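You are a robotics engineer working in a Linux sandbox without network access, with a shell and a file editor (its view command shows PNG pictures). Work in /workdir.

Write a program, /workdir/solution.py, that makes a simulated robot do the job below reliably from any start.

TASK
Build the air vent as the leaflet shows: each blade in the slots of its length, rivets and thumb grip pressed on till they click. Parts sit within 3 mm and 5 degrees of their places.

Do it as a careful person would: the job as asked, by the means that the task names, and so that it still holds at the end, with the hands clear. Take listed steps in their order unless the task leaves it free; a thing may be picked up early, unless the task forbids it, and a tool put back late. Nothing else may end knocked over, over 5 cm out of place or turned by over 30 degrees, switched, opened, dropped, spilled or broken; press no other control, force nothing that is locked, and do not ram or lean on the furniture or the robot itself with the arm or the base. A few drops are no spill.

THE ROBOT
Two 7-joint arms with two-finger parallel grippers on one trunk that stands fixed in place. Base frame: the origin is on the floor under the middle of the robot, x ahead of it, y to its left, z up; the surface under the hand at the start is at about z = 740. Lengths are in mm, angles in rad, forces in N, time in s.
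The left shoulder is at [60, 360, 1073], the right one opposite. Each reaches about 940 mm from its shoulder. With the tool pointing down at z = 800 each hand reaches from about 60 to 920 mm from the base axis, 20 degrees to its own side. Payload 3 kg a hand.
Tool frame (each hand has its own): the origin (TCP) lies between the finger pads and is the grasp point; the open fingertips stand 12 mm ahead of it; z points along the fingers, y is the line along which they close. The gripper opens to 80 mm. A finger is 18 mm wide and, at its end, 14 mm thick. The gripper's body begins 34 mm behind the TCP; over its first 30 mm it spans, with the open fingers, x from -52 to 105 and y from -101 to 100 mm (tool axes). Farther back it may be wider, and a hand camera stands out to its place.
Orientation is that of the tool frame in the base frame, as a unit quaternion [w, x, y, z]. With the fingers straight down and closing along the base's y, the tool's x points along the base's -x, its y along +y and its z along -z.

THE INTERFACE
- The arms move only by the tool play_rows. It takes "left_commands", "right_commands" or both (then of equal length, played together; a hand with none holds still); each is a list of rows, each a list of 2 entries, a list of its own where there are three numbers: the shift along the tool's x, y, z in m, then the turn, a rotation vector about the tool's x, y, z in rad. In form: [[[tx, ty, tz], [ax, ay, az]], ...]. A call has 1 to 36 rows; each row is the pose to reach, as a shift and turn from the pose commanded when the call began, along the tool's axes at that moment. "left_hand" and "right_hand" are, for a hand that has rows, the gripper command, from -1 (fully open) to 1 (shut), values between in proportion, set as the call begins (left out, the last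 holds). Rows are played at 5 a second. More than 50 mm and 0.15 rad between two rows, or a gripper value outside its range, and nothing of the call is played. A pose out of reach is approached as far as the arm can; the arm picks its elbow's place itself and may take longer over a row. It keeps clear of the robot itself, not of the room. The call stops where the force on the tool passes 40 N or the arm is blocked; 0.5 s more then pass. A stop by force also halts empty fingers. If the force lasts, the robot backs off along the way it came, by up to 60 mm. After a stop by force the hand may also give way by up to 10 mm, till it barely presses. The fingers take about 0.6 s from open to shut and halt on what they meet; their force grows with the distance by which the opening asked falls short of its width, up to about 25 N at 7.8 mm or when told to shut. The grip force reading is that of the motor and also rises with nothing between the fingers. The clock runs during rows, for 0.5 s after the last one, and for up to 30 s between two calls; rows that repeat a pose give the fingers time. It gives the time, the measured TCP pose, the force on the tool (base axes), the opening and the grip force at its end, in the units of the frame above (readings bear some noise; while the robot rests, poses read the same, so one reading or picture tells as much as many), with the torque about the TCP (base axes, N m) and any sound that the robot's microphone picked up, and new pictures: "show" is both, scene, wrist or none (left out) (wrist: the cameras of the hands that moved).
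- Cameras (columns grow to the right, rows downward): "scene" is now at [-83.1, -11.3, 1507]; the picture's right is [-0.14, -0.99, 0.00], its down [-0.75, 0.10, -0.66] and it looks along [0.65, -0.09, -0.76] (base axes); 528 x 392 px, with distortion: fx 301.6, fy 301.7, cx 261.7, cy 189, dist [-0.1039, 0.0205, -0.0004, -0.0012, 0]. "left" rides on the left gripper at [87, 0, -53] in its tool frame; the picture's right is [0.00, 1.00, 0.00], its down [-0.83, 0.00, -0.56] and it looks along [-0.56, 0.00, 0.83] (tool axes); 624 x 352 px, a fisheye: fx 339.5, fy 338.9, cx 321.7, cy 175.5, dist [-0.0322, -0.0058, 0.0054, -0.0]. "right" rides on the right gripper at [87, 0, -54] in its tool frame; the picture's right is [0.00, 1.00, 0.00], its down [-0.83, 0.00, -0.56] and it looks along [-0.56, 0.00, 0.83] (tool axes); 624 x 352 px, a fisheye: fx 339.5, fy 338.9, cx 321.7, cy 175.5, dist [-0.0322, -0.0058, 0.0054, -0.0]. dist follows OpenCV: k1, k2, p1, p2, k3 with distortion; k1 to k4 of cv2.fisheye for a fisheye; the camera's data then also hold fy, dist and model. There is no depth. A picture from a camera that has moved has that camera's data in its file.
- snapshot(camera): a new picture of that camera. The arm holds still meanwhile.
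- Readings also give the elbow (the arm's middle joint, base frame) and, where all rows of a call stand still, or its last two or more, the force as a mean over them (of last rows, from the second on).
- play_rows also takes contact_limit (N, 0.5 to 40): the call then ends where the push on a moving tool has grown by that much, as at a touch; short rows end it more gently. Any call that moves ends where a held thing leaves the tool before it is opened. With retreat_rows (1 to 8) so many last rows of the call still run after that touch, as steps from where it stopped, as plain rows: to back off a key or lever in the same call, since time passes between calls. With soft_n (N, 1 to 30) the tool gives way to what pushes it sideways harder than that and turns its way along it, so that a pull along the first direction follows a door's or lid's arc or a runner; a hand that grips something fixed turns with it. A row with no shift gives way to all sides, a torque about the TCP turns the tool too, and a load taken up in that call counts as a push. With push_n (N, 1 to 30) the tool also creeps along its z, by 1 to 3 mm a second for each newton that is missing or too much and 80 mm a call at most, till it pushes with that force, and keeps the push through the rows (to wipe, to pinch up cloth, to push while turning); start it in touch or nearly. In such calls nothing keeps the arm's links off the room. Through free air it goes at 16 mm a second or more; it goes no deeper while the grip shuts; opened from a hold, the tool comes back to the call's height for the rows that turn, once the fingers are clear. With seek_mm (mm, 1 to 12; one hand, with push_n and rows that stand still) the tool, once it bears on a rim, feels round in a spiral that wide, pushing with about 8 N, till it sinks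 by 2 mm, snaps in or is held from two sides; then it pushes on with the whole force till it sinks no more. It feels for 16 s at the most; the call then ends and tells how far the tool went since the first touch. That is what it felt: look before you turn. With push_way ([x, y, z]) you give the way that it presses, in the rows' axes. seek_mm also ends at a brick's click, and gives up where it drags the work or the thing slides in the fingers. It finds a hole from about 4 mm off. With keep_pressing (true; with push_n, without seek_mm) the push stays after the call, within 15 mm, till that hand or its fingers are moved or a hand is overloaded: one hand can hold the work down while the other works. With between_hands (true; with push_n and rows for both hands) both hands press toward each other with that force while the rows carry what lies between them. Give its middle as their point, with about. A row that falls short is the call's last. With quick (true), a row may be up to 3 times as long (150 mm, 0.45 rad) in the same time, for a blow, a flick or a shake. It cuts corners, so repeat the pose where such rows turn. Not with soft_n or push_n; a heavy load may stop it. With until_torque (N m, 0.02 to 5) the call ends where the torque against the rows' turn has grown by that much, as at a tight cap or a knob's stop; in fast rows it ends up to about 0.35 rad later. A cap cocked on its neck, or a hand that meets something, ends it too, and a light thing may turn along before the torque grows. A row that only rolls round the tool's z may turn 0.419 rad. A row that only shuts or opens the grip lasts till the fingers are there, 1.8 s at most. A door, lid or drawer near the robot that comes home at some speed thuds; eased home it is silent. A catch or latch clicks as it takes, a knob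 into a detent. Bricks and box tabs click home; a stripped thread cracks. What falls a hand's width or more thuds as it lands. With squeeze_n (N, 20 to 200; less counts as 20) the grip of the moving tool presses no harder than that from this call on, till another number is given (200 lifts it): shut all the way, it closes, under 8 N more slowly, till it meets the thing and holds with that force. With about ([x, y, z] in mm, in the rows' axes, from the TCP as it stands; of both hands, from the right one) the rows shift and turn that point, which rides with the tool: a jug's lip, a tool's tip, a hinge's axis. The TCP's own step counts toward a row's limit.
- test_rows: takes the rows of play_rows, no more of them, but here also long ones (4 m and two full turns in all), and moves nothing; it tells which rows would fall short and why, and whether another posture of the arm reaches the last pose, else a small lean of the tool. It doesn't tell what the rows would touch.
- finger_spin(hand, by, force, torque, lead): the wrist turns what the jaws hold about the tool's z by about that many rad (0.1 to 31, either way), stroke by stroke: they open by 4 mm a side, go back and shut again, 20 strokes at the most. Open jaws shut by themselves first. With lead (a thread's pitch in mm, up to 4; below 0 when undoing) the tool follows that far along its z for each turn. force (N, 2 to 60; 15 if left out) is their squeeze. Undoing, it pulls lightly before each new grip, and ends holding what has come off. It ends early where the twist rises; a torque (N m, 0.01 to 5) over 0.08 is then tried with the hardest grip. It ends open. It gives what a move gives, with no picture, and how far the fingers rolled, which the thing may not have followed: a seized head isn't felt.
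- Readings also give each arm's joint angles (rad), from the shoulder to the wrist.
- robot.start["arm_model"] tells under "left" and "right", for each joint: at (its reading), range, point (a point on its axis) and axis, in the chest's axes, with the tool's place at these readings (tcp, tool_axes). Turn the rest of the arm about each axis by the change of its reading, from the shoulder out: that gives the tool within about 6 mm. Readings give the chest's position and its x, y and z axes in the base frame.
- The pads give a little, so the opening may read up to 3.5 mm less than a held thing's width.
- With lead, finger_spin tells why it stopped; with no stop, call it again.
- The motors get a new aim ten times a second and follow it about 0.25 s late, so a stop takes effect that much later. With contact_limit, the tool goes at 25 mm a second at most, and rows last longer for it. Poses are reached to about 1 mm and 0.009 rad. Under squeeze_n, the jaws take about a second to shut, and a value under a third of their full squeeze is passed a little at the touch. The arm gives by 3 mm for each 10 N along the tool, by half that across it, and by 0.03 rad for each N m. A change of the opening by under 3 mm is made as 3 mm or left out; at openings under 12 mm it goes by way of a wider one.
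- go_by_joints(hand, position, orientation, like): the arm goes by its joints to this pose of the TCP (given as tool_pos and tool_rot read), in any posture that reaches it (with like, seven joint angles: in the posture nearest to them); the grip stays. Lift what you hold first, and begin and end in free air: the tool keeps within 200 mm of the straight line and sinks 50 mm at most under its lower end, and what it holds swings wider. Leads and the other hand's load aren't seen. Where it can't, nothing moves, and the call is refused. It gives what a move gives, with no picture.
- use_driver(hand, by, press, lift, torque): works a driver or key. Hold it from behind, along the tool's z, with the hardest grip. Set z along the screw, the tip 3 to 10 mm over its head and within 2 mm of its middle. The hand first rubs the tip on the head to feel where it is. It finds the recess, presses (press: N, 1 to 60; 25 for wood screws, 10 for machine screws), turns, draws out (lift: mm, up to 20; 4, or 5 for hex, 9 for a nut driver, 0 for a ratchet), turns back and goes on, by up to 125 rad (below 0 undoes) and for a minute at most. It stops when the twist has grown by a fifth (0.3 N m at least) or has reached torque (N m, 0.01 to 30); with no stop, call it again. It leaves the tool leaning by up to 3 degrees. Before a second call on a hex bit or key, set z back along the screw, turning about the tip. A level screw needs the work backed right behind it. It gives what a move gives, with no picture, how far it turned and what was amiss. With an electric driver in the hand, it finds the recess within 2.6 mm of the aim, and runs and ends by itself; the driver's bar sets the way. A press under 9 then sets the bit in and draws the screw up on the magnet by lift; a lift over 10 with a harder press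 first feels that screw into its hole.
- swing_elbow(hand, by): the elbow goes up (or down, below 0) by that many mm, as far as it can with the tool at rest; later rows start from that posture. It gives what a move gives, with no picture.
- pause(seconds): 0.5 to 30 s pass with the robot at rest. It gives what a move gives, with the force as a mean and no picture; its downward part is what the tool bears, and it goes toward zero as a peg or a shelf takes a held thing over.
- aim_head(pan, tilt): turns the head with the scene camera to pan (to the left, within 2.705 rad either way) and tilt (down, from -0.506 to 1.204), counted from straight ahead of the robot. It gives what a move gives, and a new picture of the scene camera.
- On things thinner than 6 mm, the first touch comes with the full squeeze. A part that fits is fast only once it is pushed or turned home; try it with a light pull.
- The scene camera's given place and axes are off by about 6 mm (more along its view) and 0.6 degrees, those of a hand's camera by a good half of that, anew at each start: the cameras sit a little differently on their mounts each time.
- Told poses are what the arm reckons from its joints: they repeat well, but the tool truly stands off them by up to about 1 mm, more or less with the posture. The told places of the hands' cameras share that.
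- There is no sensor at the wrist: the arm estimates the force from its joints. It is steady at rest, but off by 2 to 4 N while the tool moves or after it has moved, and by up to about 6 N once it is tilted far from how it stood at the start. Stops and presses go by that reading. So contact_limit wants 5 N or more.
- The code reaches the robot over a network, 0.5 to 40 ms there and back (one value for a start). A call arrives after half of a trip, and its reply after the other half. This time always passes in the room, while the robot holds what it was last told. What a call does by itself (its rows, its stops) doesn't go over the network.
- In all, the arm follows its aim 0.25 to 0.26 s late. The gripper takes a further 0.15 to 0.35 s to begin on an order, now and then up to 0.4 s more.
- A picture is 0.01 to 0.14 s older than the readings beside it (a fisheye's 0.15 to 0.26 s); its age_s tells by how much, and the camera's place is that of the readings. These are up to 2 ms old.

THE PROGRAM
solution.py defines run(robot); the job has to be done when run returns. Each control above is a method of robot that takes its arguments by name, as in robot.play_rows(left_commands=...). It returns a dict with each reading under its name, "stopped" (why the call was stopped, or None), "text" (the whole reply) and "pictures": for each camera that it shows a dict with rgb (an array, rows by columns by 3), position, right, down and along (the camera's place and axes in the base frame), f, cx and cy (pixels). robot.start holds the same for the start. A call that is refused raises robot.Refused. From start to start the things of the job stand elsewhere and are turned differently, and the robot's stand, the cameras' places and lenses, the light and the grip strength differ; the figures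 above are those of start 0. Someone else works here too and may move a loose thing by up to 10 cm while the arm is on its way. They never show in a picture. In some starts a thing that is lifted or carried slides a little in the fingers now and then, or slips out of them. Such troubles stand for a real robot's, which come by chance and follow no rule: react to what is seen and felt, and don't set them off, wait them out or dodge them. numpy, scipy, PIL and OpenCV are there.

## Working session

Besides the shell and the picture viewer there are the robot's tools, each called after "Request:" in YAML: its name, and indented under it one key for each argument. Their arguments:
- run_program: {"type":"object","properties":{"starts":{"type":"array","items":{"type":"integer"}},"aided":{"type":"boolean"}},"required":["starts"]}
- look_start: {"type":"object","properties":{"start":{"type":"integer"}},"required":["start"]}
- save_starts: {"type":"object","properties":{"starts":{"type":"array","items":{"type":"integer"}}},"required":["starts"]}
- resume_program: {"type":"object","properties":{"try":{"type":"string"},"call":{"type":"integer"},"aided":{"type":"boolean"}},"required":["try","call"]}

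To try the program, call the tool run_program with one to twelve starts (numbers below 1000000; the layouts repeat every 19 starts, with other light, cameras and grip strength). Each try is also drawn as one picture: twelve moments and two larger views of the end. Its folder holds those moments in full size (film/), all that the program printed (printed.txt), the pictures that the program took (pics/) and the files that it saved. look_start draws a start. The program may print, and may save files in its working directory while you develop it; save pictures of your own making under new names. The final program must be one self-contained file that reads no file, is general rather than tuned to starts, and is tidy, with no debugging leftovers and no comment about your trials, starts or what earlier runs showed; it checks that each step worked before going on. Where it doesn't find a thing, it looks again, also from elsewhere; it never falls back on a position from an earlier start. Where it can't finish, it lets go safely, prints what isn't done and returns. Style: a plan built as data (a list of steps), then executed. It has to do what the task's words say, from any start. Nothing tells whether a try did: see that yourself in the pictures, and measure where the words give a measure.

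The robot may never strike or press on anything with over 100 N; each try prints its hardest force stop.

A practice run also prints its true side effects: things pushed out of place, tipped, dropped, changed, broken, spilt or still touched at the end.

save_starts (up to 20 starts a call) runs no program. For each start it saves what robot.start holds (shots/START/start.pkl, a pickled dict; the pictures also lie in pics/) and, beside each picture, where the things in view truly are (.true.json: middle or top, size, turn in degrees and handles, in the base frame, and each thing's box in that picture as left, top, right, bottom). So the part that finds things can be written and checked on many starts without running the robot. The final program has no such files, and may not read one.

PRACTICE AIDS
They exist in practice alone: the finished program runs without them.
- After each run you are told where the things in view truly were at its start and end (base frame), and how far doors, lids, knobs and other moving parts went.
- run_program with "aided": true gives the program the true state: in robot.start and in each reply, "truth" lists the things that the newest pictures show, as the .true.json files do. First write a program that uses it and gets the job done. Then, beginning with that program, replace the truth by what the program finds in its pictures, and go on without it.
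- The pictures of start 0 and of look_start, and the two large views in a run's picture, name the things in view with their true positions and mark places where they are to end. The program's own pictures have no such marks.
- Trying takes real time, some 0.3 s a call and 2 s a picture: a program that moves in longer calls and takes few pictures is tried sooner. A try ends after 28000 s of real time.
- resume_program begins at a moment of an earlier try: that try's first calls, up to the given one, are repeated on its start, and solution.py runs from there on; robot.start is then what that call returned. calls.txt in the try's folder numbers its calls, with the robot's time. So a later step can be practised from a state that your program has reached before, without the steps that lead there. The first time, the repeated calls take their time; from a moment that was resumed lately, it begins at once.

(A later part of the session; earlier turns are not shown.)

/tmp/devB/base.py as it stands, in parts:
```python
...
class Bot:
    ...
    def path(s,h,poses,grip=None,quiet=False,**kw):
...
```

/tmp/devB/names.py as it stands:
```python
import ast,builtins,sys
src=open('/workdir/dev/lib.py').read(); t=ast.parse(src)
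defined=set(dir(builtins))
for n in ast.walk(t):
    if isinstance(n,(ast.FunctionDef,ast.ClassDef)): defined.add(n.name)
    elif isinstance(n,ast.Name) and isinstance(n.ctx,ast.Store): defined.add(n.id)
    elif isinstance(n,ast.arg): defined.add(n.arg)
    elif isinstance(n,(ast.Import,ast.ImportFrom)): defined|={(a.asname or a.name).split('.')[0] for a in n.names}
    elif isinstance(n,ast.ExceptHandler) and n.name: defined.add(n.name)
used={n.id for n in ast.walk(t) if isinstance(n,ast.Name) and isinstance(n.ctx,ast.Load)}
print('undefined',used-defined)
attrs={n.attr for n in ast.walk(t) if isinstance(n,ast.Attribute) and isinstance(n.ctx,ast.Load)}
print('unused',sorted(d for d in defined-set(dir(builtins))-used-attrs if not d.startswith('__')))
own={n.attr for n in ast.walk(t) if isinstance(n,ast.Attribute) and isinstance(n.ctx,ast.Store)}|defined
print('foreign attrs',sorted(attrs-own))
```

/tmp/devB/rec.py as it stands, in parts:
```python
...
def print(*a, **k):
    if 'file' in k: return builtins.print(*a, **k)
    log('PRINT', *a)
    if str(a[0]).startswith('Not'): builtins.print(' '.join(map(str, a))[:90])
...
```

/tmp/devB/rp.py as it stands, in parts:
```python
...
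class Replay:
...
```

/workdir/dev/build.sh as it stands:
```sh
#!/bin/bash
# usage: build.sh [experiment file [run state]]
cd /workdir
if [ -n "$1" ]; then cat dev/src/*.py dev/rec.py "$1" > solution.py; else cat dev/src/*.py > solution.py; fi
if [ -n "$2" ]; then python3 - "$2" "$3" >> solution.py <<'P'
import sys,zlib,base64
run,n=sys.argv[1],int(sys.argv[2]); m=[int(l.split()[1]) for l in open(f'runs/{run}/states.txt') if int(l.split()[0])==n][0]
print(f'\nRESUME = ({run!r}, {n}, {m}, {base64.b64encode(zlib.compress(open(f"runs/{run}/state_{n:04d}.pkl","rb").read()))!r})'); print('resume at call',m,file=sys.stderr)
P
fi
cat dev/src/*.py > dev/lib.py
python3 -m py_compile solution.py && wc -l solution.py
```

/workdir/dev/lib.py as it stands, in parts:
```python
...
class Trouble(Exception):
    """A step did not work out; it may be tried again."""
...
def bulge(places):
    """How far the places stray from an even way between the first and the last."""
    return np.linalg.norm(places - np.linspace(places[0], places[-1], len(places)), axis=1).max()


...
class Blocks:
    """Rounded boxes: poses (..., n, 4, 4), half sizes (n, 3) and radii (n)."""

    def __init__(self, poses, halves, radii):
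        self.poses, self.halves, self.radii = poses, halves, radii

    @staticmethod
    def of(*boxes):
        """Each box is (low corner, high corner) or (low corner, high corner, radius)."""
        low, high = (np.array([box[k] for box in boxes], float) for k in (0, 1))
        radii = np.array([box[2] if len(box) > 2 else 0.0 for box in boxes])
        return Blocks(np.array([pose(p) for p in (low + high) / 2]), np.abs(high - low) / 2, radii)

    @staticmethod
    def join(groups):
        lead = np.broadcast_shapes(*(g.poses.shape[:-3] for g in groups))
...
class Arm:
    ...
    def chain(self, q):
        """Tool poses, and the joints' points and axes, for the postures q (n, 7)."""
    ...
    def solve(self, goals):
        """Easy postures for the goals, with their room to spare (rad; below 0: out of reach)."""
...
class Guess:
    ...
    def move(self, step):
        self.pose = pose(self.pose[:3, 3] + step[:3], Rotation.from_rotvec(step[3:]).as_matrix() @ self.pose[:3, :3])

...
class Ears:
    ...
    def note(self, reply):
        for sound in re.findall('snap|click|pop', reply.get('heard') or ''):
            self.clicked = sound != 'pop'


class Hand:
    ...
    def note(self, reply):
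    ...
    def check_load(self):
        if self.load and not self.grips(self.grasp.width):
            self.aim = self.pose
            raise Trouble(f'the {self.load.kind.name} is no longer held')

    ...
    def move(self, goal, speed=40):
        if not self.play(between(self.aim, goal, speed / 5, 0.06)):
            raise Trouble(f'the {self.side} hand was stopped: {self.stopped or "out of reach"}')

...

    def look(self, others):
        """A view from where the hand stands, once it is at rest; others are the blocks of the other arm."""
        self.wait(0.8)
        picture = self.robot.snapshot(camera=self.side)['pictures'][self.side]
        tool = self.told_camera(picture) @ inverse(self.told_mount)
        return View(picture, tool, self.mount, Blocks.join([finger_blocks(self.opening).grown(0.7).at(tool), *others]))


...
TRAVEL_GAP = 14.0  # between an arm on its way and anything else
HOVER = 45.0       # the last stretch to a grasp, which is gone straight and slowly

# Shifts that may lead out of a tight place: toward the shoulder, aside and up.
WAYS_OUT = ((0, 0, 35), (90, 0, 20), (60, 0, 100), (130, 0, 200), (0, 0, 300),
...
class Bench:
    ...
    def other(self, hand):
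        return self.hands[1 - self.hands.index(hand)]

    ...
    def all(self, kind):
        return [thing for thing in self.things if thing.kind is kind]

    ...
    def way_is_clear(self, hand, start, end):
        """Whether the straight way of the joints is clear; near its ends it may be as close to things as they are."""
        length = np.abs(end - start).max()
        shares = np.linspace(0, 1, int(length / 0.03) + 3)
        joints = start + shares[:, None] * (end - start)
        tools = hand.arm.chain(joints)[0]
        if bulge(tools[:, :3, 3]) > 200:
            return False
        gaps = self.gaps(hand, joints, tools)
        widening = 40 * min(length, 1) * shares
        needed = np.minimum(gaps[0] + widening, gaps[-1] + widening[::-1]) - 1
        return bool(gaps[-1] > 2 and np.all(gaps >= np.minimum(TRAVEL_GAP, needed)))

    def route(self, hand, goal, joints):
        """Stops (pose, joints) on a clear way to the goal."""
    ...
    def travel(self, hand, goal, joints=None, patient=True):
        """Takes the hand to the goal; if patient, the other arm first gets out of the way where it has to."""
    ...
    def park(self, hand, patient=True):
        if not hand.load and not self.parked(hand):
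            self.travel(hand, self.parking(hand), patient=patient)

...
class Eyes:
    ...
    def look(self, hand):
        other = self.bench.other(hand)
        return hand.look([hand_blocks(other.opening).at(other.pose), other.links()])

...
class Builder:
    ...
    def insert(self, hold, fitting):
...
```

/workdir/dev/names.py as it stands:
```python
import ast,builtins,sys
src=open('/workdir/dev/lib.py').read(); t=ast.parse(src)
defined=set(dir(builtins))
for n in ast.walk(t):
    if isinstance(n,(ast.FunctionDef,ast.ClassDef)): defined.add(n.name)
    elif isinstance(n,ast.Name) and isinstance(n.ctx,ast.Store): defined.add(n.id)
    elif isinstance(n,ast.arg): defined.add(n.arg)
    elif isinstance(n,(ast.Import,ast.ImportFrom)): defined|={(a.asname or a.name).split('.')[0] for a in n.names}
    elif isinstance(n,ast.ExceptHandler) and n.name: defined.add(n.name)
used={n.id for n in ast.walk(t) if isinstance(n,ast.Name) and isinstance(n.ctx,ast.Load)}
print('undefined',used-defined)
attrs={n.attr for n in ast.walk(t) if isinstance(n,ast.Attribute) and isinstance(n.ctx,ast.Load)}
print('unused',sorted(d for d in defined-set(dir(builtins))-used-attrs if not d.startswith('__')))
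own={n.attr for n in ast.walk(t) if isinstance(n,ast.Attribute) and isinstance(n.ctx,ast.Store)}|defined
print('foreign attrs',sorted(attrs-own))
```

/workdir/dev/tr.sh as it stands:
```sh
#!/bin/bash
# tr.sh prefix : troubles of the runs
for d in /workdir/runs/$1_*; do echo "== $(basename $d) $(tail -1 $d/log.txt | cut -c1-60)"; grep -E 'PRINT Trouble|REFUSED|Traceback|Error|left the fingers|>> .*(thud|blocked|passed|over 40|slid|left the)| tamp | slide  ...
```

```bash
cd /workdir && grep -n "swing\|way_is_clear\|\.route(\|patient" dev/src/*.py dev/rec.py | grep -v "swing = \|swing)\|swing,"; cat dev/src/70_ways.py; sed -n '/^def between/,/^def /p;/^def bulge/,/^def /p' dev/src/10_geometry.py; grep -h " survey " runs/033*/log.txt | sed 's/.*(array(\[\(.*\)array/\1/' | head -12
```

```text
dev/src/50_hand.py:112:        self.swing(self.pose, self.joints)
dev/src/50_hand.py:130:    def swing(self, goal, joints):
dev/src/50_hand.py:137:            self.swing(self.arm.chain(halfway[None])[0][0], halfway)
dev/src/50_hand.py:138:            return self.swing(goal, joints)
dev/src/60_bench.py:58:    def way_is_clear(self, hand, start, end):
dev/src/60_bench.py:73:        if self.way_is_clear(hand, hand.joints, joints):
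dev/src/60_bench.py:90:            if last in visited or len(path) > 1 and not self.way_is_clear(hand, nodes[path[-2]][1], nodes[last][1]):
dev/src/60_bench.py:99:    def travel(self, hand, goal, joints=None, patient=True):
dev/src/60_bench.py:100:        """Takes the hand to the goal; if patient, the other arm first gets out of the way where it has to."""
dev/src/60_bench.py:106:        stops = self.route(hand, goal, joints)
dev/src/60_bench.py:107:        if stops is None and patient and not self.other(hand).load:
dev/src/60_bench.py:108:            self.park(self.other(hand), patient=False)
dev/src/60_bench.py:109:            stops = self.route(hand, goal, joints)
dev/src/60_bench.py:114:            hand.swing(*stop)
dev/src/60_bench.py:123:    def park(self, hand, patient=True):
dev/src/60_bench.py:125:            self.travel(hand, self.parking(hand), patient=patient)
dev/src/65_eyes.py:69:            if self.bench.route(hand, tool, joints):
# ---------------------------------------------------------------- choosing grasps

LETTING_GO = 3.1   # how much wider than a part the fingers need to open to leave it
LEAST_GAP = 2.5    # between the arm and anything that it works beside
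CLEARANCE = 1.5    # of a load over the table that it is to be laid on
PULL = 45.0        # how far a part is drawn over the table at a time
HANDOVER_COST, PUT_DOWN_COST = 3.0, 9.0


@dataclass(eq=False)
class Hold:
    """A way for a hand to have a thing at some place; joints is the arm's posture on the way there."""
    cost: float
    hand: Hand
    grasp: Grasp
    tool: np.ndarray
    joints: np.ndarray


def cheapest(options):
    return min(options, key=lambda option: option.cost, default=None)


def present_grasp(hand):
    return replace(hand.grasp, tool=inverse(hand.load.local), cost=0.0)


def holds(bench, hand, thing, place, grasps, spare=None, margin=LEAST_GAP):
    """The ways in which the hand can come down to have the thing at that place by one of the grasps."""
    return reaches(bench, hand, thing, [(grasp, place @ twin @ grasp.tool) for grasp in grasps
                                        for twin in thing.kind.twins], spare, margin)


def reaches(bench, hand, thing, pairs, spare=None, margin=LEAST_GAP):
    """Holds for those pairs of grasp and tool pose that the hand can come down to."""
    pairs = [(grasp, tool) for grasp, tool in pairs if tool[2, 2] < -0.6 and abs(tool[2, 1]) < 0.45]
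    obstacles = bench.obstacles(bench.family(thing))
    pairs = [(grasp, tool) for grasp, tool in pairs
             if finger_blocks(grasp.width + (grasp.spare if spare is None else spare)).at(tool).gap(obstacles, 1) > 0]
    if not pairs:
        return []
    tools = np.array([tool for _, tool in pairs])
    low, room = hand.arm.solve(tools)
    high, reached = hand.arm.follow(lifted(tools, HOVER), low)
    room = np.minimum(room, hand.arm.room(high))
    gaps = np.minimum(*(Blocks.join([body.at(lifted(tools, up)), hand.arm.links(joints)]).gap(obstacles)
                        for body, up, joints in ((HAND_BODY, 0, low), (hand_blocks(WIDE_OPEN), HOVER, high))))
    costs = 3 * np.maximum(0.35 - room, 0) + 0.06 * np.maximum(20 - gaps, 0) + 3 * np.abs(tools[:, 2, 1])
    costs += 0.8 * np.maximum(6 - gaps, 0) + hand.strain(high)
    return [Hold(grasp.cost + costs[k], hand, grasp, tool, high[k]) for k, (grasp, tool) in enumerate(pairs)
            if reached[k] and room[k] > 0.06 and gaps[k] > margin and not hand.barred(high[k])]


@functools.lru_cache(maxsize=2000)
def meetings(kind, given, taken):
    """Costs and tool poses, in the thing's frame, by which a second hand can take it while the first still has it."""
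    def sweep(tools, blocks):
        return Blocks.join([blocks.at(tools @ shift(z=-back)) for back in (0, 8, 20, HOVER)])

    tools = np.array([twin @ taken.tool for twin in kind.twins])
    fingers = [Blocks.join([finger_blocks(grasp.width), finger_blocks(grasp.width + grasp.spare)])
               for grasp in (given, taken)]
    gaps = []
    for first, second in itertools.product((fingers[0], HAND_BODY), (fingers[1], HAND_BODY)):
        gap = np.minimum(sweep(tools, second).gap(first.at(given.tool)), second.at(tools).gap(sweep(given.tool, first)))
        gaps.append(gap / (6.0 if HAND_BODY in (first, second) else 1.5))
    gaps = np.min(gaps, axis=0)
    skew = np.abs(tools[:, :3, 1] @ given.tool[:3, 1])
    return [(2 / gap + 0.3 * (1 - parallel), tool) for gap, parallel, tool in zip(gaps, skew, tools) if gap > 1]


def handovers(kind, given, finals):
    """Costs, grasps and tool poses for taking a thing from the other hand, so that one of the final holds follows."""
    best = {hold.grasp: hold.cost for hold in sorted(finals, key=lambda hold: -hold.cost)}
    return sorted(((HANDOVER_COST + best[grasp] + cost, grasp, tool) for grasp in best
                   for cost, tool in meetings(kind, given, grasp)), key=lambda option: option[0])


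def best_pick(bench, thing, finals):
    """The hold to pick the thing up by: best one that fits its seat, else one to hand it over or move it by."""
    def picks_by(grasps):
        return [hold for hand in bench.free_hands for hold in holds(bench, hand, thing, thing.pose, grasps)]

    picks = picks_by(thing.kind.grasps) or picks_by(thing.kind.makeshifts)
    for pick in picks:
        pick.cost += min((hold.cost for hold in finals[pick.hand] if hold.grasp is pick.grasp), default=PUT_DOWN_COST)
    if picks and cheapest(picks).cost > HANDOVER_COST + 1:
        for pick in picks:
            if pick.cost > PUT_DOWN_COST:
                onward = handovers(thing.kind, pick.grasp, finals[bench.other(pick.hand)])
                pick.cost += min(onward[0][0] - PUT_DOWN_COST, -0.5) if onward else 0
    return cheapest(picks)


def hooks(thing, side, rolls):
    """Grasps and tool poses that set the shut fingertips on the table just beyond the thing, along the x of side."""
    pairs = []
    for yaw, tilt, roll, offset in itertools.product(np.arange(4) * np.pi / 2, STEEP_TILTS, rolls, (0, -6, 6)):
        tool = tool_pose((0, offset, 0), yaw, tilt) @ turn(X, roll)
        tool = lifted(tool, 2 - finger_blocks(0).at(tool).bottom())
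        tools = side @ np.array([shift(x) for x in np.arange(0, thing.kind.size + 40, 1.5)]) @ tool
        touching = np.nonzero(finger_blocks(0).at(tools).gap(thing.blocks, 4) < 3.5)[0]
        if len(touching) and touching[-1] + 1 < len(tools):
            cost = abs(tilt) + abs(np.sin(yaw)) / 2 + abs(offset) / 10
            pairs.append((Grasp(np.eye(4), 0, 0, cost), tools[touching[-1] + 1]))
    return pairs


def tongs(thing):
    """Grasps and tool poses that catch the thing askew or near its edge, which is good enough to draw it along."""
    pairs = []
    for grasp, twin in itertools.product(thing.kind.grasps, thing.kind.twins):
        tool = thing.pose @ twin @ grasp.tool
        if tool[2, 2] < -0.6 and abs(tool[2, 1]) < 0.1 and finger_blocks(0).at(tool).bottom() > TABLE + 1:
            for skew, offset in itertools.product((0, -0.2, 0.2, -0.4, 0.4), (0, -7, 7)):
                loose = replace(grasp, spare=grasp.spare + 20 * abs(skew),
                                cost=grasp.cost / 2 + abs(skew) + abs(offset) / 10)
                place = tool[:3, 3] + offset * np.cross(tool[:3, 1], Z)
                pairs.append((loose, pose(place) @ turn(Z, skew) @ pose(axes=tool[:3, :3])))
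    return pairs


def best_pull(bench, thing):
    """A hold on the thing or behind it, and the way by which the fingers can draw it into the open from there."""
    place, others = thing.pose, Blocks.join(bench.lying([thing]))
    level = heading(min(place[:3, :3].T, key=lambda axis: abs(axis[2])))
    sides = []
    for yaw in np.linspace(0, 2 * np.pi, 16 if thing.kind.size < 30 else 4, endpoint=False):
        side = flat(*place[:2, 3], TABLE, level + yaw)
        stages = np.array([pose(-share * PULL * side[:3, 0]) for share in (0.1, 0.4, 0.7, 1)])
        gaps = thing.blocks.at(stages).gap(others, 100)
        if gaps.min() > min(3, thing.blocks.gap(others) - 1):
            sides.append((np.linalg.norm((stages[-1] @ place)[:2, 3] - (480, 0)) - gaps[-1], side, stages))
    catches = [hold for hand in bench.free_hands for hold in reaches(bench, hand, thing, tongs(thing))]
    for rolls, (_, side, stages) in itertools.product(((0,), (-0.45, 0.45)), sorted(sides, key=lambda way: way[0])):
        behind = [hold for hand in bench.free_hands for hold in reaches(bench, hand, thing, hooks(thing, side, rolls))]
        options = [hold for hold in catches + behind
                   if finger_blocks(hold.grasp.width).at(stages @ hold.tool).gap(others, 2).min() > 1]
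        for hold in sorted(options, key=lambda option: option.cost)[:12]:
            if reaches(bench, hold.hand, thing, [(hold.grasp, stages[-1] @ hold.tool)]):
                return hold, stages[-1][:3, 3]
    return None


def free_spots(bench, span):
    """Places before the robot, up to span to either side, the roomiest first; each with the room round it."""
    places = np.array([shift(x, y, TABLE + 8) for x in range(360, 661, 50) for y in range(-span, span + 1, 50)])
    inside = np.all((places[:, :2, 3] > bench.ends[0] + 110) & (places[:, :2, 3] < bench.ends[1] - 110), axis=1)
    room = Blocks.of(((0, 0, 0), (0, 0, 0))).at(places).gap(Blocks.join(bench.lying()), 130)
    order = np.argsort(np.linalg.norm(places[:, :2, 3] - (480, 0), axis=1) / 8 - room)
    return [(places[k, :2, 3], room[k]) for k in order if inside[k]]


def meeting_place(bench, giver, options):
    """Where to hand the giver's load over, low over free table: the giver's hold, and the taker's on the load."""
    taker, given, obstacles = bench.other(giver), inverse(giver.load.local), bench.obstacles()
    hands = (giver, taker, taker, giver)
    ways = list(itertools.product(free_spots(bench, 250)[:10], (0, -0.45, 0.45, -0.9, 0.9)))
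    best = (np.inf, None)
    for rank, ((_, grasp, taken), height) in enumerate(itertools.product(options[:6], (805, 835, 870, 920))):
        if best[0] < 1 + 0.3 * rank:
            break
        across = unit(taken[:3, 2] - given[:3, 2])
        up = unit(np.cross(across, np.cross(-given[:3, 2] - taken[:3, 2] + 0.05 * given[:3, 0], across)))
        between_hands = pose(given[:3, 3], np.array([np.cross(across, up), across, up]).T)
        places = np.array([flat(*spot, height, yaw + np.pi * (giver.side == 'right')) for (spot, _), yaw in ways])
        places = places @ inverse(between_hands)
        tools = [places @ given, places @ taken, places @ taken @ shift(z=-HOVER), places @ given @ shift(z=-HOVER)]
        blocks = (giver.blocks(), hand_blocks(grasp.width + grasp.spare), hand_blocks(WIDE_OPEN), hand_blocks(40))
        gaps = np.min([body.at(tool).gap(obstacles) for body, tool in zip(blocks, tools)], axis=0)
        if gaps.max() < TRAVEL_GAP + 2:
            continue
        (giving, _), (taking, _) = solved = giver.arm.solve(tools[0]), taker.arm.solve(tools[1])
        backed = taker.arm.follow(tools[2], taking), giver.arm.follow(tools[3], giving)
        rooms = [hand.arm.room(joints) * reached for hand, (joints, reached) in zip(hands[2:], backed)]
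        room = np.min([*(room for _, room in solved), *rooms], axis=0)
        links = [hand.arm.links(joints) for hand, (joints, _) in zip(hands, (*solved, *backed))]
        gaps = np.min([gaps, *(link.gap(obstacles) for link in links), links[1].gap(HAND_BODY.at(tools[0])),
                       links[0].gap(Blocks.join([links[1], HAND_BODY.at(tools[1])]))], axis=0)
        costs = np.array([0.2 * abs(yaw) + 1 - free / 130 for (_, free), yaw in ways]) + 0.1 * rank
        costs += 3 * np.maximum(0.4 - room, 0) + giver.strain(giving) + taker.strain(taking)
        costs[(gaps < TRAVEL_GAP + 2) | (room < 0.12)] = np.inf
        k = costs.argmin()
        if costs[k] < best[0]:
            best = costs[k], (Hold(0, giver, giver.grasp, tools[0][k], giving[k]),
                              Hold(0, taker, grasp, taken, backed[0][0][k]))
    return best[1]


def resting_place(bench, hand, finals):
    """A hold by which the hand can lay its load down so that it can be taken up in a better way."""
    load, grasp = hand.load, present_grasp(hand)
    held, best = load.local, None
    hand.load = None
    for spot, _ in free_spots(bench, 350)[:8]:
        for rest, yaw in itertools.product(load.kind.rests, np.arange(8) * np.pi / 4):
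            load.put(flat(*spot, 0, yaw) @ rest, None)
            if load.blocks.gap(Blocks.join(bench.lying([load]))) < 25:
                continue
            hold = cheapest(holds(bench, hand, load, lifted(load.pose, CLEARANCE), [grasp]))
            pick = hold and best_pick(bench, load, finals)
            if pick and pick.cost + hold.cost < (best.cost if best else PUT_DOWN_COST):
                best = Hold(pick.cost + hold.cost, hand, grasp, hold.tool, hold.joints)
        if best:
            break
    hand.load, load.local, load.base = load, held, hand
    return best


def any_resting_place(bench, hand):
    """A hold by which the hand can set its load on free table as it hangs in the fingers."""
    for spot, _ in free_spots(bench, 350):
        for yaw in (0, np.pi / 2, -np.pi / 2):
            tool = tool_pose((*spot, 0), yaw)
            tool = lifted(tool, TABLE + CLEARANCE - hand.blocks().at(tool).bottom())
            if hold := cheapest(holds(bench, hand, hand.load, tool @ hand.load.local, [present_grasp(hand)])):
                if hand.load.kind.blocks.at(tool @ hand.load.local).gap(Blocks.join(bench.lying())) > 10:
                    return hold
    raise Trouble(f'there is no room to lay the {hand.load.kind.name} down')


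def between(a, b, stride, swing):
    """Poses along the straight way from a to b, b included."""
    step = step_between(a, b)
    count = int(max(1, np.ceil(np.linalg.norm(step[:3]) / stride), np.ceil(np.linalg.norm(step[3:]) / swing)))
    return [a @ nudge(step * (k + 1) / count) for k in range(count)]


def nearest_on(a, b, t):
def bulge(places):
    """How far the places stray from an even way between the first and the last."""
    return np.linalg.norm(places - np.linspace(places[0], places[-1], len(places)), axis=1).max()


def heading(vector):
 196., -859.]), ([970., 520.]))
 296., -869.]), ([1065.,  525.]))
 201., -849.]), ([965., 625.]))
 201., -919.]), ([970., 670.]))
 201., -869.]), ([965., 520.]))
 196., -864.]), ([965., 570.]))
 296., -874.]), ([1065.,  570.]))
 196., -844.]), ([970., 570.]))
 246., -989.]), ([1015.,  620.]))
 296., -864.]), ([1060.,  570.]))
  246., -1004.]), ([1015.,  620.]))
 201., -844.]), ([965., 570.]))
```

```bash
cd /workdir && python3 - <<'E'
import sys; sys.path.insert(0,'/workdir/dev'); from ed import *
cut('    def swing(self, goal, joints):', '    def look(self, others)', '''    def way_to(self, joints):
        """Tool poses along the straight way of the joints to that posture."""
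        count = int(np.abs(joints - self.joints).max() / 0.06) + 2
        return self.arm.chain(np.linspace(self.joints, joints, count))[0]

    def too_wide(self, joints):
        """Whether the straight way of the joints to that posture is more than the arm takes in one swing."""
        places = self.way_to(joints)[:, :3, 3]
        return (self.load and np.abs(joints - self.joints).max() > 2.2 or bulge(places) > 150
                or places[:, 2].min() < places[[0, -1], 2].min() - 35)

    def swing(self, goal, joints):
        """Goes straight by the joints or, if that is refused, edges a little that way; tells whether it got there."""
        x, y, z, w = Rotation.from_matrix(goal[:3, :3]).as_quat().tolist()
        try:
            self.note(self.robot.go_by_joints(hand=self.side, position=goal[:3, 3].tolist(), orientation=[w, x, y, z],
                                              like=joints.tolist()))
        except self.robot.Refused:
            way = self.way_to(joints)
            self.move(way[5] if len(way) > 6 else goal)
            return len(way) <= 6
        self.aim = self.pose if self.stopped else goal
        self.check_load()
        if self.stopped:
            raise Trouble(f'the {self.side} hand was stopped: {self.stopped}')
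        return True

''')
sub('''    def way_is_clear(self, hand, start, end):''','''    def way_is_clear(self, hand, start, end, gap=TRAVEL_GAP):''')
sub('np.all(gaps >= np.minimum(TRAVEL_GAP, needed))','np.all(gaps >= np.minimum(gap, needed))')
cut('    def travel(self, hand, goal', '    @staticmethod\n    def parking', '''    def travel(self, hand, goal, joints=None, patient=True):
        """Takes the hand to the goal; if patient, the other arm first gets out of the way where it has to.

        Each leg of the way is checked from the posture that the arm has truly come to.
        """
        if joints is None:
            (joints,), (room,) = hand.arm.solve([goal])
            if room < 0:
                raise Trouble(f'a pose is out of reach of the {hand.side} arm')
        hand.bound_for, stops = joints, None
        for _ in range(LEGS):
            if not (stops and self.way_is_clear(hand, hand.joints, stops[0][1], TRAVEL_GAP - 3)):
                stops = self.route(hand, goal, joints)
            if not stops and patient and not self.other(hand).load:
                self.park(self.other(hand), patient=False)
                stops = self.route(hand, goal, joints)
            if not stops:
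                break
            while hand.too_wide(stops[0][1]):
                halfway = (hand.joints + stops[0][1]) / 2
                stops.insert(0, (hand.arm.chain(halfway[None])[0][0], halfway))
            if hand.swing(*stops[0]):
                stops.pop(0)
            if not stops:
                return
        hand.dead_ends.append(joints)
        raise Trouble(f'the {hand.side} arm has no clear way')

''')
sub('''HOVER = 45.0       # the last stretch to a grasp, which is gone straight and slowly
''','''HOVER = 45.0       # the last stretch to a grasp, which is gone straight and slowly
LEGS = 25          # of an arm's way to one goal, at the most
''')
E
awk 'length>120' dev/src/*; python3 dev/names.py; cat runs/034_start194/states.txt | cut -c1-20 | tail -6; dev/build.sh dev/e0.py 034_start194 743
```

```text
undefined set()
unused ['_', 'run']
foreign attrs ['BORDER_CONSTANT', 'BORDER_REPLICATE', 'CC_STAT_AREA', 'GaussianBlur', 'INTER_LINEAR', 'MORPH_CLOSE', 'MORPH_OPEN', 'Refused', 'T', 'accumulate', 'add', 'append', 'arange', 'arctan2', 'argmax', 'argmin', 'argsort', 'array', 'array_split', 'as_matrix', 'as_quat', 'as_rotvec', 'asarray', 'ascontiguousarray', 'astype', 'broadcast_shapes', 'broadcast_to', 'cached_property', 'ceil', 'circle', 'clip', 'concatenate', 'connectedComponentsWithStats', 'convexHull', 'cos', 'cross', 'default_rng', 'diag', 'divide', 'dot', 'dstack', 'einsum', 'empty', 'exp', 'fillConvexPoly', 'filter2D', 'findall', 'float32', 'floor', 'from_euler', 'from_matrix', 'from_quat', 'from_rotvec', 'full', 'get', 'go_by_joints', 'gradient', 'heappop', 'heappush', 'hstack', 'hypot', 'imag', 'index', 'inf', 'int32', 'inv', 'items', 'linalg', 'linspace', 'lru_cache', 'matmul', 'maximum', 'mean', 'median', 'meshgrid', 'minimum', 'morphologyEx',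 'ndarray', 'nonzero', 'norm', 'ones', 'pairwise', 'pause', 'permutation', 'pi', 'play_rows', 'polyval', 'product', 'ptp', 'r_', 'random', 'real', 'reduce', 'remap', 'repeat', 'reshape', 'resize', 'setdefault', 'sin', 'snapshot', 'sqrt', 'stack', 'suppress', 'svd', 'swapaxes', 'tanh', 'tile', 'tolist', 'transpose', 'uint8', 'uniform', 'unravel_index', 'vstack', 'where', 'zeros']
699 699 [[409.8,-225
725 724 [[561.9,206.
735 734 [[429.7,360.
743 743 [[429.8,360.
750 749 [[429.7,360.
768 767 [[466.9,-83.
2585 solution.pyresume at call 743
```

```bash
cd /workdir && python3 - <<'E'
import sys; sys.path.insert(0,'/workdir/dev'); from ed import *
sub('''    def way_is_clear(self, hand, start, end, gap=TRAVEL_GAP):''','''    def way_is_clear(self, hand, start, end):''')
sub('np.all(gaps >= np.minimum(gap, needed))','np.all(gaps >= np.minimum(TRAVEL_GAP, needed))')
sub('''            if not (stops and self.way_is_clear(hand, hand.joints, stops[0][1], TRAVEL_GAP - 3)):
                stops = self.route(hand, goal, joints)
''','''            stops = stops or self.route(hand, goal, joints)
''')
sub('''            if hand.swing(*stops[0]):
                stops.pop(0)
            if not stops:
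                return
''','''            tool, posture = stops[0]
            if hand.swing(tool, posture):
                stops.pop(0)
            if not stops:
                return
            if np.abs(hand.joints - posture).max() > 0.1 and not self.way_is_clear(hand, hand.joints, stops[0][1]):
                stops = None
''')
sub('Each leg of the way is checked from the posture that the arm has truly come to.','Where the arm comes to another posture than was planned, the way on is checked anew.')
E
awk 'length>120' dev/src/*; dev/build.sh dev/e0.py 034_start194 743
```

```text
2587 solution.pyresume at call 743
```

Request:
resume_program:
  try: "034_start194"
  call: 743

```text
start 194: the program ran to its end; ended at 1475 s after 53 calls; force stops 0; side effects: none; picture: runs/035_start194/film.png
truly, at the start (base frame, mm): vent frame middle [577.0, 116.0, 750.0], turned 142.0 degrees; black vent blade middle [584.0, 376.0, 758.0], turned -102.0 degrees; black vent blade middle [508.0, 393.0, 758.0], turned -102.0 degrees; black vent blade middle [635.0, 365.0, 758.0], turned -102.0 degrees; silver vent blade middle [559.0, 382.0, 760.0], turned -102.0 degrees; black vent blade middle [482.0, 398.0, 758.0], turned -102.0 degrees; black vent blade middle [610.0, 371.0, 758.0], turned -102.0 degrees; black vent blade middle [533.0, 387.0, 758.0], turned -102.0 degrees; keeper rail middle [577.0, -102.0, 744.0], turned -47.0 degrees; keeper rail middle [344.0, -100.0, 744.0], turned -26.0 degrees; push rivet middle [635.0, -292.0, 746.0], turned -127.0 degrees; push rivet middle [676.0, -81.0, 746.0], turned 162.0 degrees; push rivet middle [519.0, -210.0, 746.0], turned -71.0 degrees; push rivet middle [780.0, -238.0, 746.0], turned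 -111.0 degrees; red thumb grip middle [458.0, -73.0, 746.0], turned 143.0 degrees; rivet stand middle [620.0, -220.0, 750.0], turned -90.0 degrees
truly, at the end (base frame, mm): vent frame middle [569.0, 107.0, 750.0], turned 142.0 degrees; black vent blade middle [605.0, 154.0, 752.0], turned -38.0 degrees; black vent blade middle [594.0, 138.0, 752.0], turned -38.0 degrees; black vent blade middle [581.0, 123.0, 752.0], turned -38.0 degrees; silver vent blade middle [569.0, 107.0, 754.0], turned -38.0 degrees; black vent blade middle [557.0, 91.0, 752.0], turned -38.0 degrees; black vent blade middle [544.0, 75.0, 752.0], turned -38.0 degrees; black vent blade middle [532.0, 60.0, 752.0], turned -38.0 degrees; keeper rail middle [632.0, 57.0, 759.0], turned -27.0 degrees; keeper rail middle [505.0, 157.0, 759.0], turned -50.0 degrees; push rivet middle [448.0, 108.0, 761.0], turned -88.0 degrees; push rivet middle [598.0, -11.0, 761.0], turned -69.0 degrees; push rivet middle [563.0, 206.0, 761.0], turned -58.0 degrees; red thumb grip middle [569.0, 107.0, 763.0], turned 142.0 degrees
```

```bash
cd /workdir && dev/tr.sh 035 200; cd dev; python3 - <<'E'
from rp import *
run='035_start194'
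r=Replay(run,0,0)
for i in list(range(744,752))+list(range(788,797)):
    n,kw,rep=r.cs[i-r.off]
    kw={k:(len(v) if 'commands' in k else np.round(v,2).tolist() if isinstance(v,list) else v) for k,v in kw.items() if k!='orientation'}
    print(i,n,kw)
    if isinstance(rep,dict) and 'right_width' in rep: print('     R',rep['right_tool_pos'],rep['right_joint angles'],rep['right_elbow'],'L',rep['left_tool_pos'],rep['time_s'])
    elif isinstance(rep,str): print('    ',rep)
E
```

```text
== 035_start194 796  END real 110 cpu 14 sim 1475.2
744 REFUSED go_by_joints it found no way there; nothing moved
   x3
744 go_by_joints {'hand': 'right', 'position': [460.0, -100.0, 870.0], 'like': [0.03, 0.23, 0.32, 2.51, 1.59, 0.85, -2.64]}
     it found no way there; nothing moved
745 play_rows {'right_commands': 6}
     R [466.6, -114.1, 791.7] [0.117, 0.419, 0.363, 2.606, -0.031, -0.127, -0.541] [253.9, -308.1, 1330.0] L [429.5, 360.2, 1220.3] 1389.4
746 go_by_joints {'hand': 'right', 'position': [460.0, -100.0, 870.0], 'like': [0.03, 0.23, 0.32, 2.51, 1.59, 0.85, -2.64]}
     it found no way there; nothing moved
747 play_rows {'right_commands': 5}
     R [468.7, -145.4, 785.8] [0.0, 0.407, 0.386, 2.59, -0.169, 0.017, -0.548] [255.0, -328.9, 1333.1] L [429.5, 360.2, 1220.3] 1391.0
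748 go_by_joints {'hand': 'right', 'position': [460.0, -100.0, 870.0], 'like': [0.03, 0.23, 0.32, 2.51, 1.59, 0.85, -2.64]}
     it found no way there; nothing moved
749 play_rows {'right_commands': 4}
     R [469.1, -170.7, 783.2] [-0.129, 0.403, 0.457, 2.576, -0.18, 0.141, -0.646] [255.0, -349.0, 1335.1] L [429.7, 360.1, 1220.3] 1392.3
750 go_by_joints {'hand': 'right', 'position': [460.0, -100.0, 870.0], 'like': [0.03, 0.23, 0.32, 2.51, 1.59, 0.85, -2.64]}
     R [459.8, -100.2, 870.4] [0.024, 0.223, 0.323, 2.508, 1.583, 0.85, -2.63] [205.9, -330.0, 1364.1] L [429.7, 360.1, 1220.3] 1396.4
751 go_by_joints {'hand': 'right', 'position': [460.0, -100.0, 835.0], 'like': [0.04, 0.33, 0.31, 2.47, 1.63, 0.83, -2.73]}
     R [460.1, -99.8, 835.2] [0.03, 0.335, 0.316, 2.47, 1.62, 0.826, -2.723] [237.0, -329.0, 1345.8] L [429.6, 360.0, 1220.3] 1397.3
788 play_rows {'left_commands': 1}
     R [568.0, -30.7, 902.5] [0.152, 0.367, 0.387, 2.15, 0.668, 0.492, -1.642] [238.0, -301.0, 1339.9] L [569.5, 107.5, 775.2] 1459.4
789 play_rows {'left_commands': 9}
     R [568.0, -30.6, 902.4] [0.152, 0.367, 0.387, 2.15, 0.668, 0.492, -1.642] [238.0, -301.0, 1339.9] L [569.4, 107.4, 819.3] 1461.7
790 play_rows {'left_commands': 1, 'left_hand': -1.0}
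     R [568.0, -30.6, 902.5] [0.152, 0.367, 0.387, 2.15, 0.668, 0.492, -1.642] [238.0, -301.0, 1339.9] L [569.4, 107.3, 820.3] 1463.2
791 pause {'seconds': 0.8}
     R [568.0, -30.6, 902.4] [0.152, 0.367, 0.387, 2.15, 0.668, 0.492, -1.642] [238.0, -301.0, 1339.9] L [569.3, 107.3, 820.3] 1464.5
792 snapshot {'camera': 'left'}
793 pause {'seconds': 0.8}
     R [568.0, -30.6, 902.5] [0.152, 0.367, 0.387, 2.15, 0.668, 0.492, -1.642] [238.0, -301.0, 1339.9] L [569.4, 107.3, 820.3] 1465.9
794 snapshot {'camera': 'right'}
795 go_by_joints {'hand': 'left', 'position': [430.0, 360.0, 1220.0], 'like': [-0.25, -0.61, 0.18, 2.26, 0.11, 1.48, -0.11]}
     R [567.9, -30.5, 902.3] [0.15, 0.368, 0.389, 2.15, 0.668, 0.492, -1.642] [238.0, -301.0, 1339.9] L [429.6, 360.5, 1220.0] 1472.4
796 go_by_joints {'hand': 'right', 'position': [430.0, -360.0, 1220.0], 'like': [-0.25, -0.61, 0.19, 2.26, 0.11, 1.48, -0.11]}
     R [430.2, -360.1, 1220.5] [-0.253, -0.607, 0.187, 2.257, 0.103, 1.48, -0.105] [-46.1, -316.9, 1378.9] L [430.0, 360.3, 1220.0] 1475.2
```

```bash
cd /workdir && dev/build.sh dev/e0.py && cp -r dev/src dev/src_036 && df -h /workdir | tail -1
```

```text
2585 solution.py
/dev/vda        252G  7.0G   75G   9% /
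```

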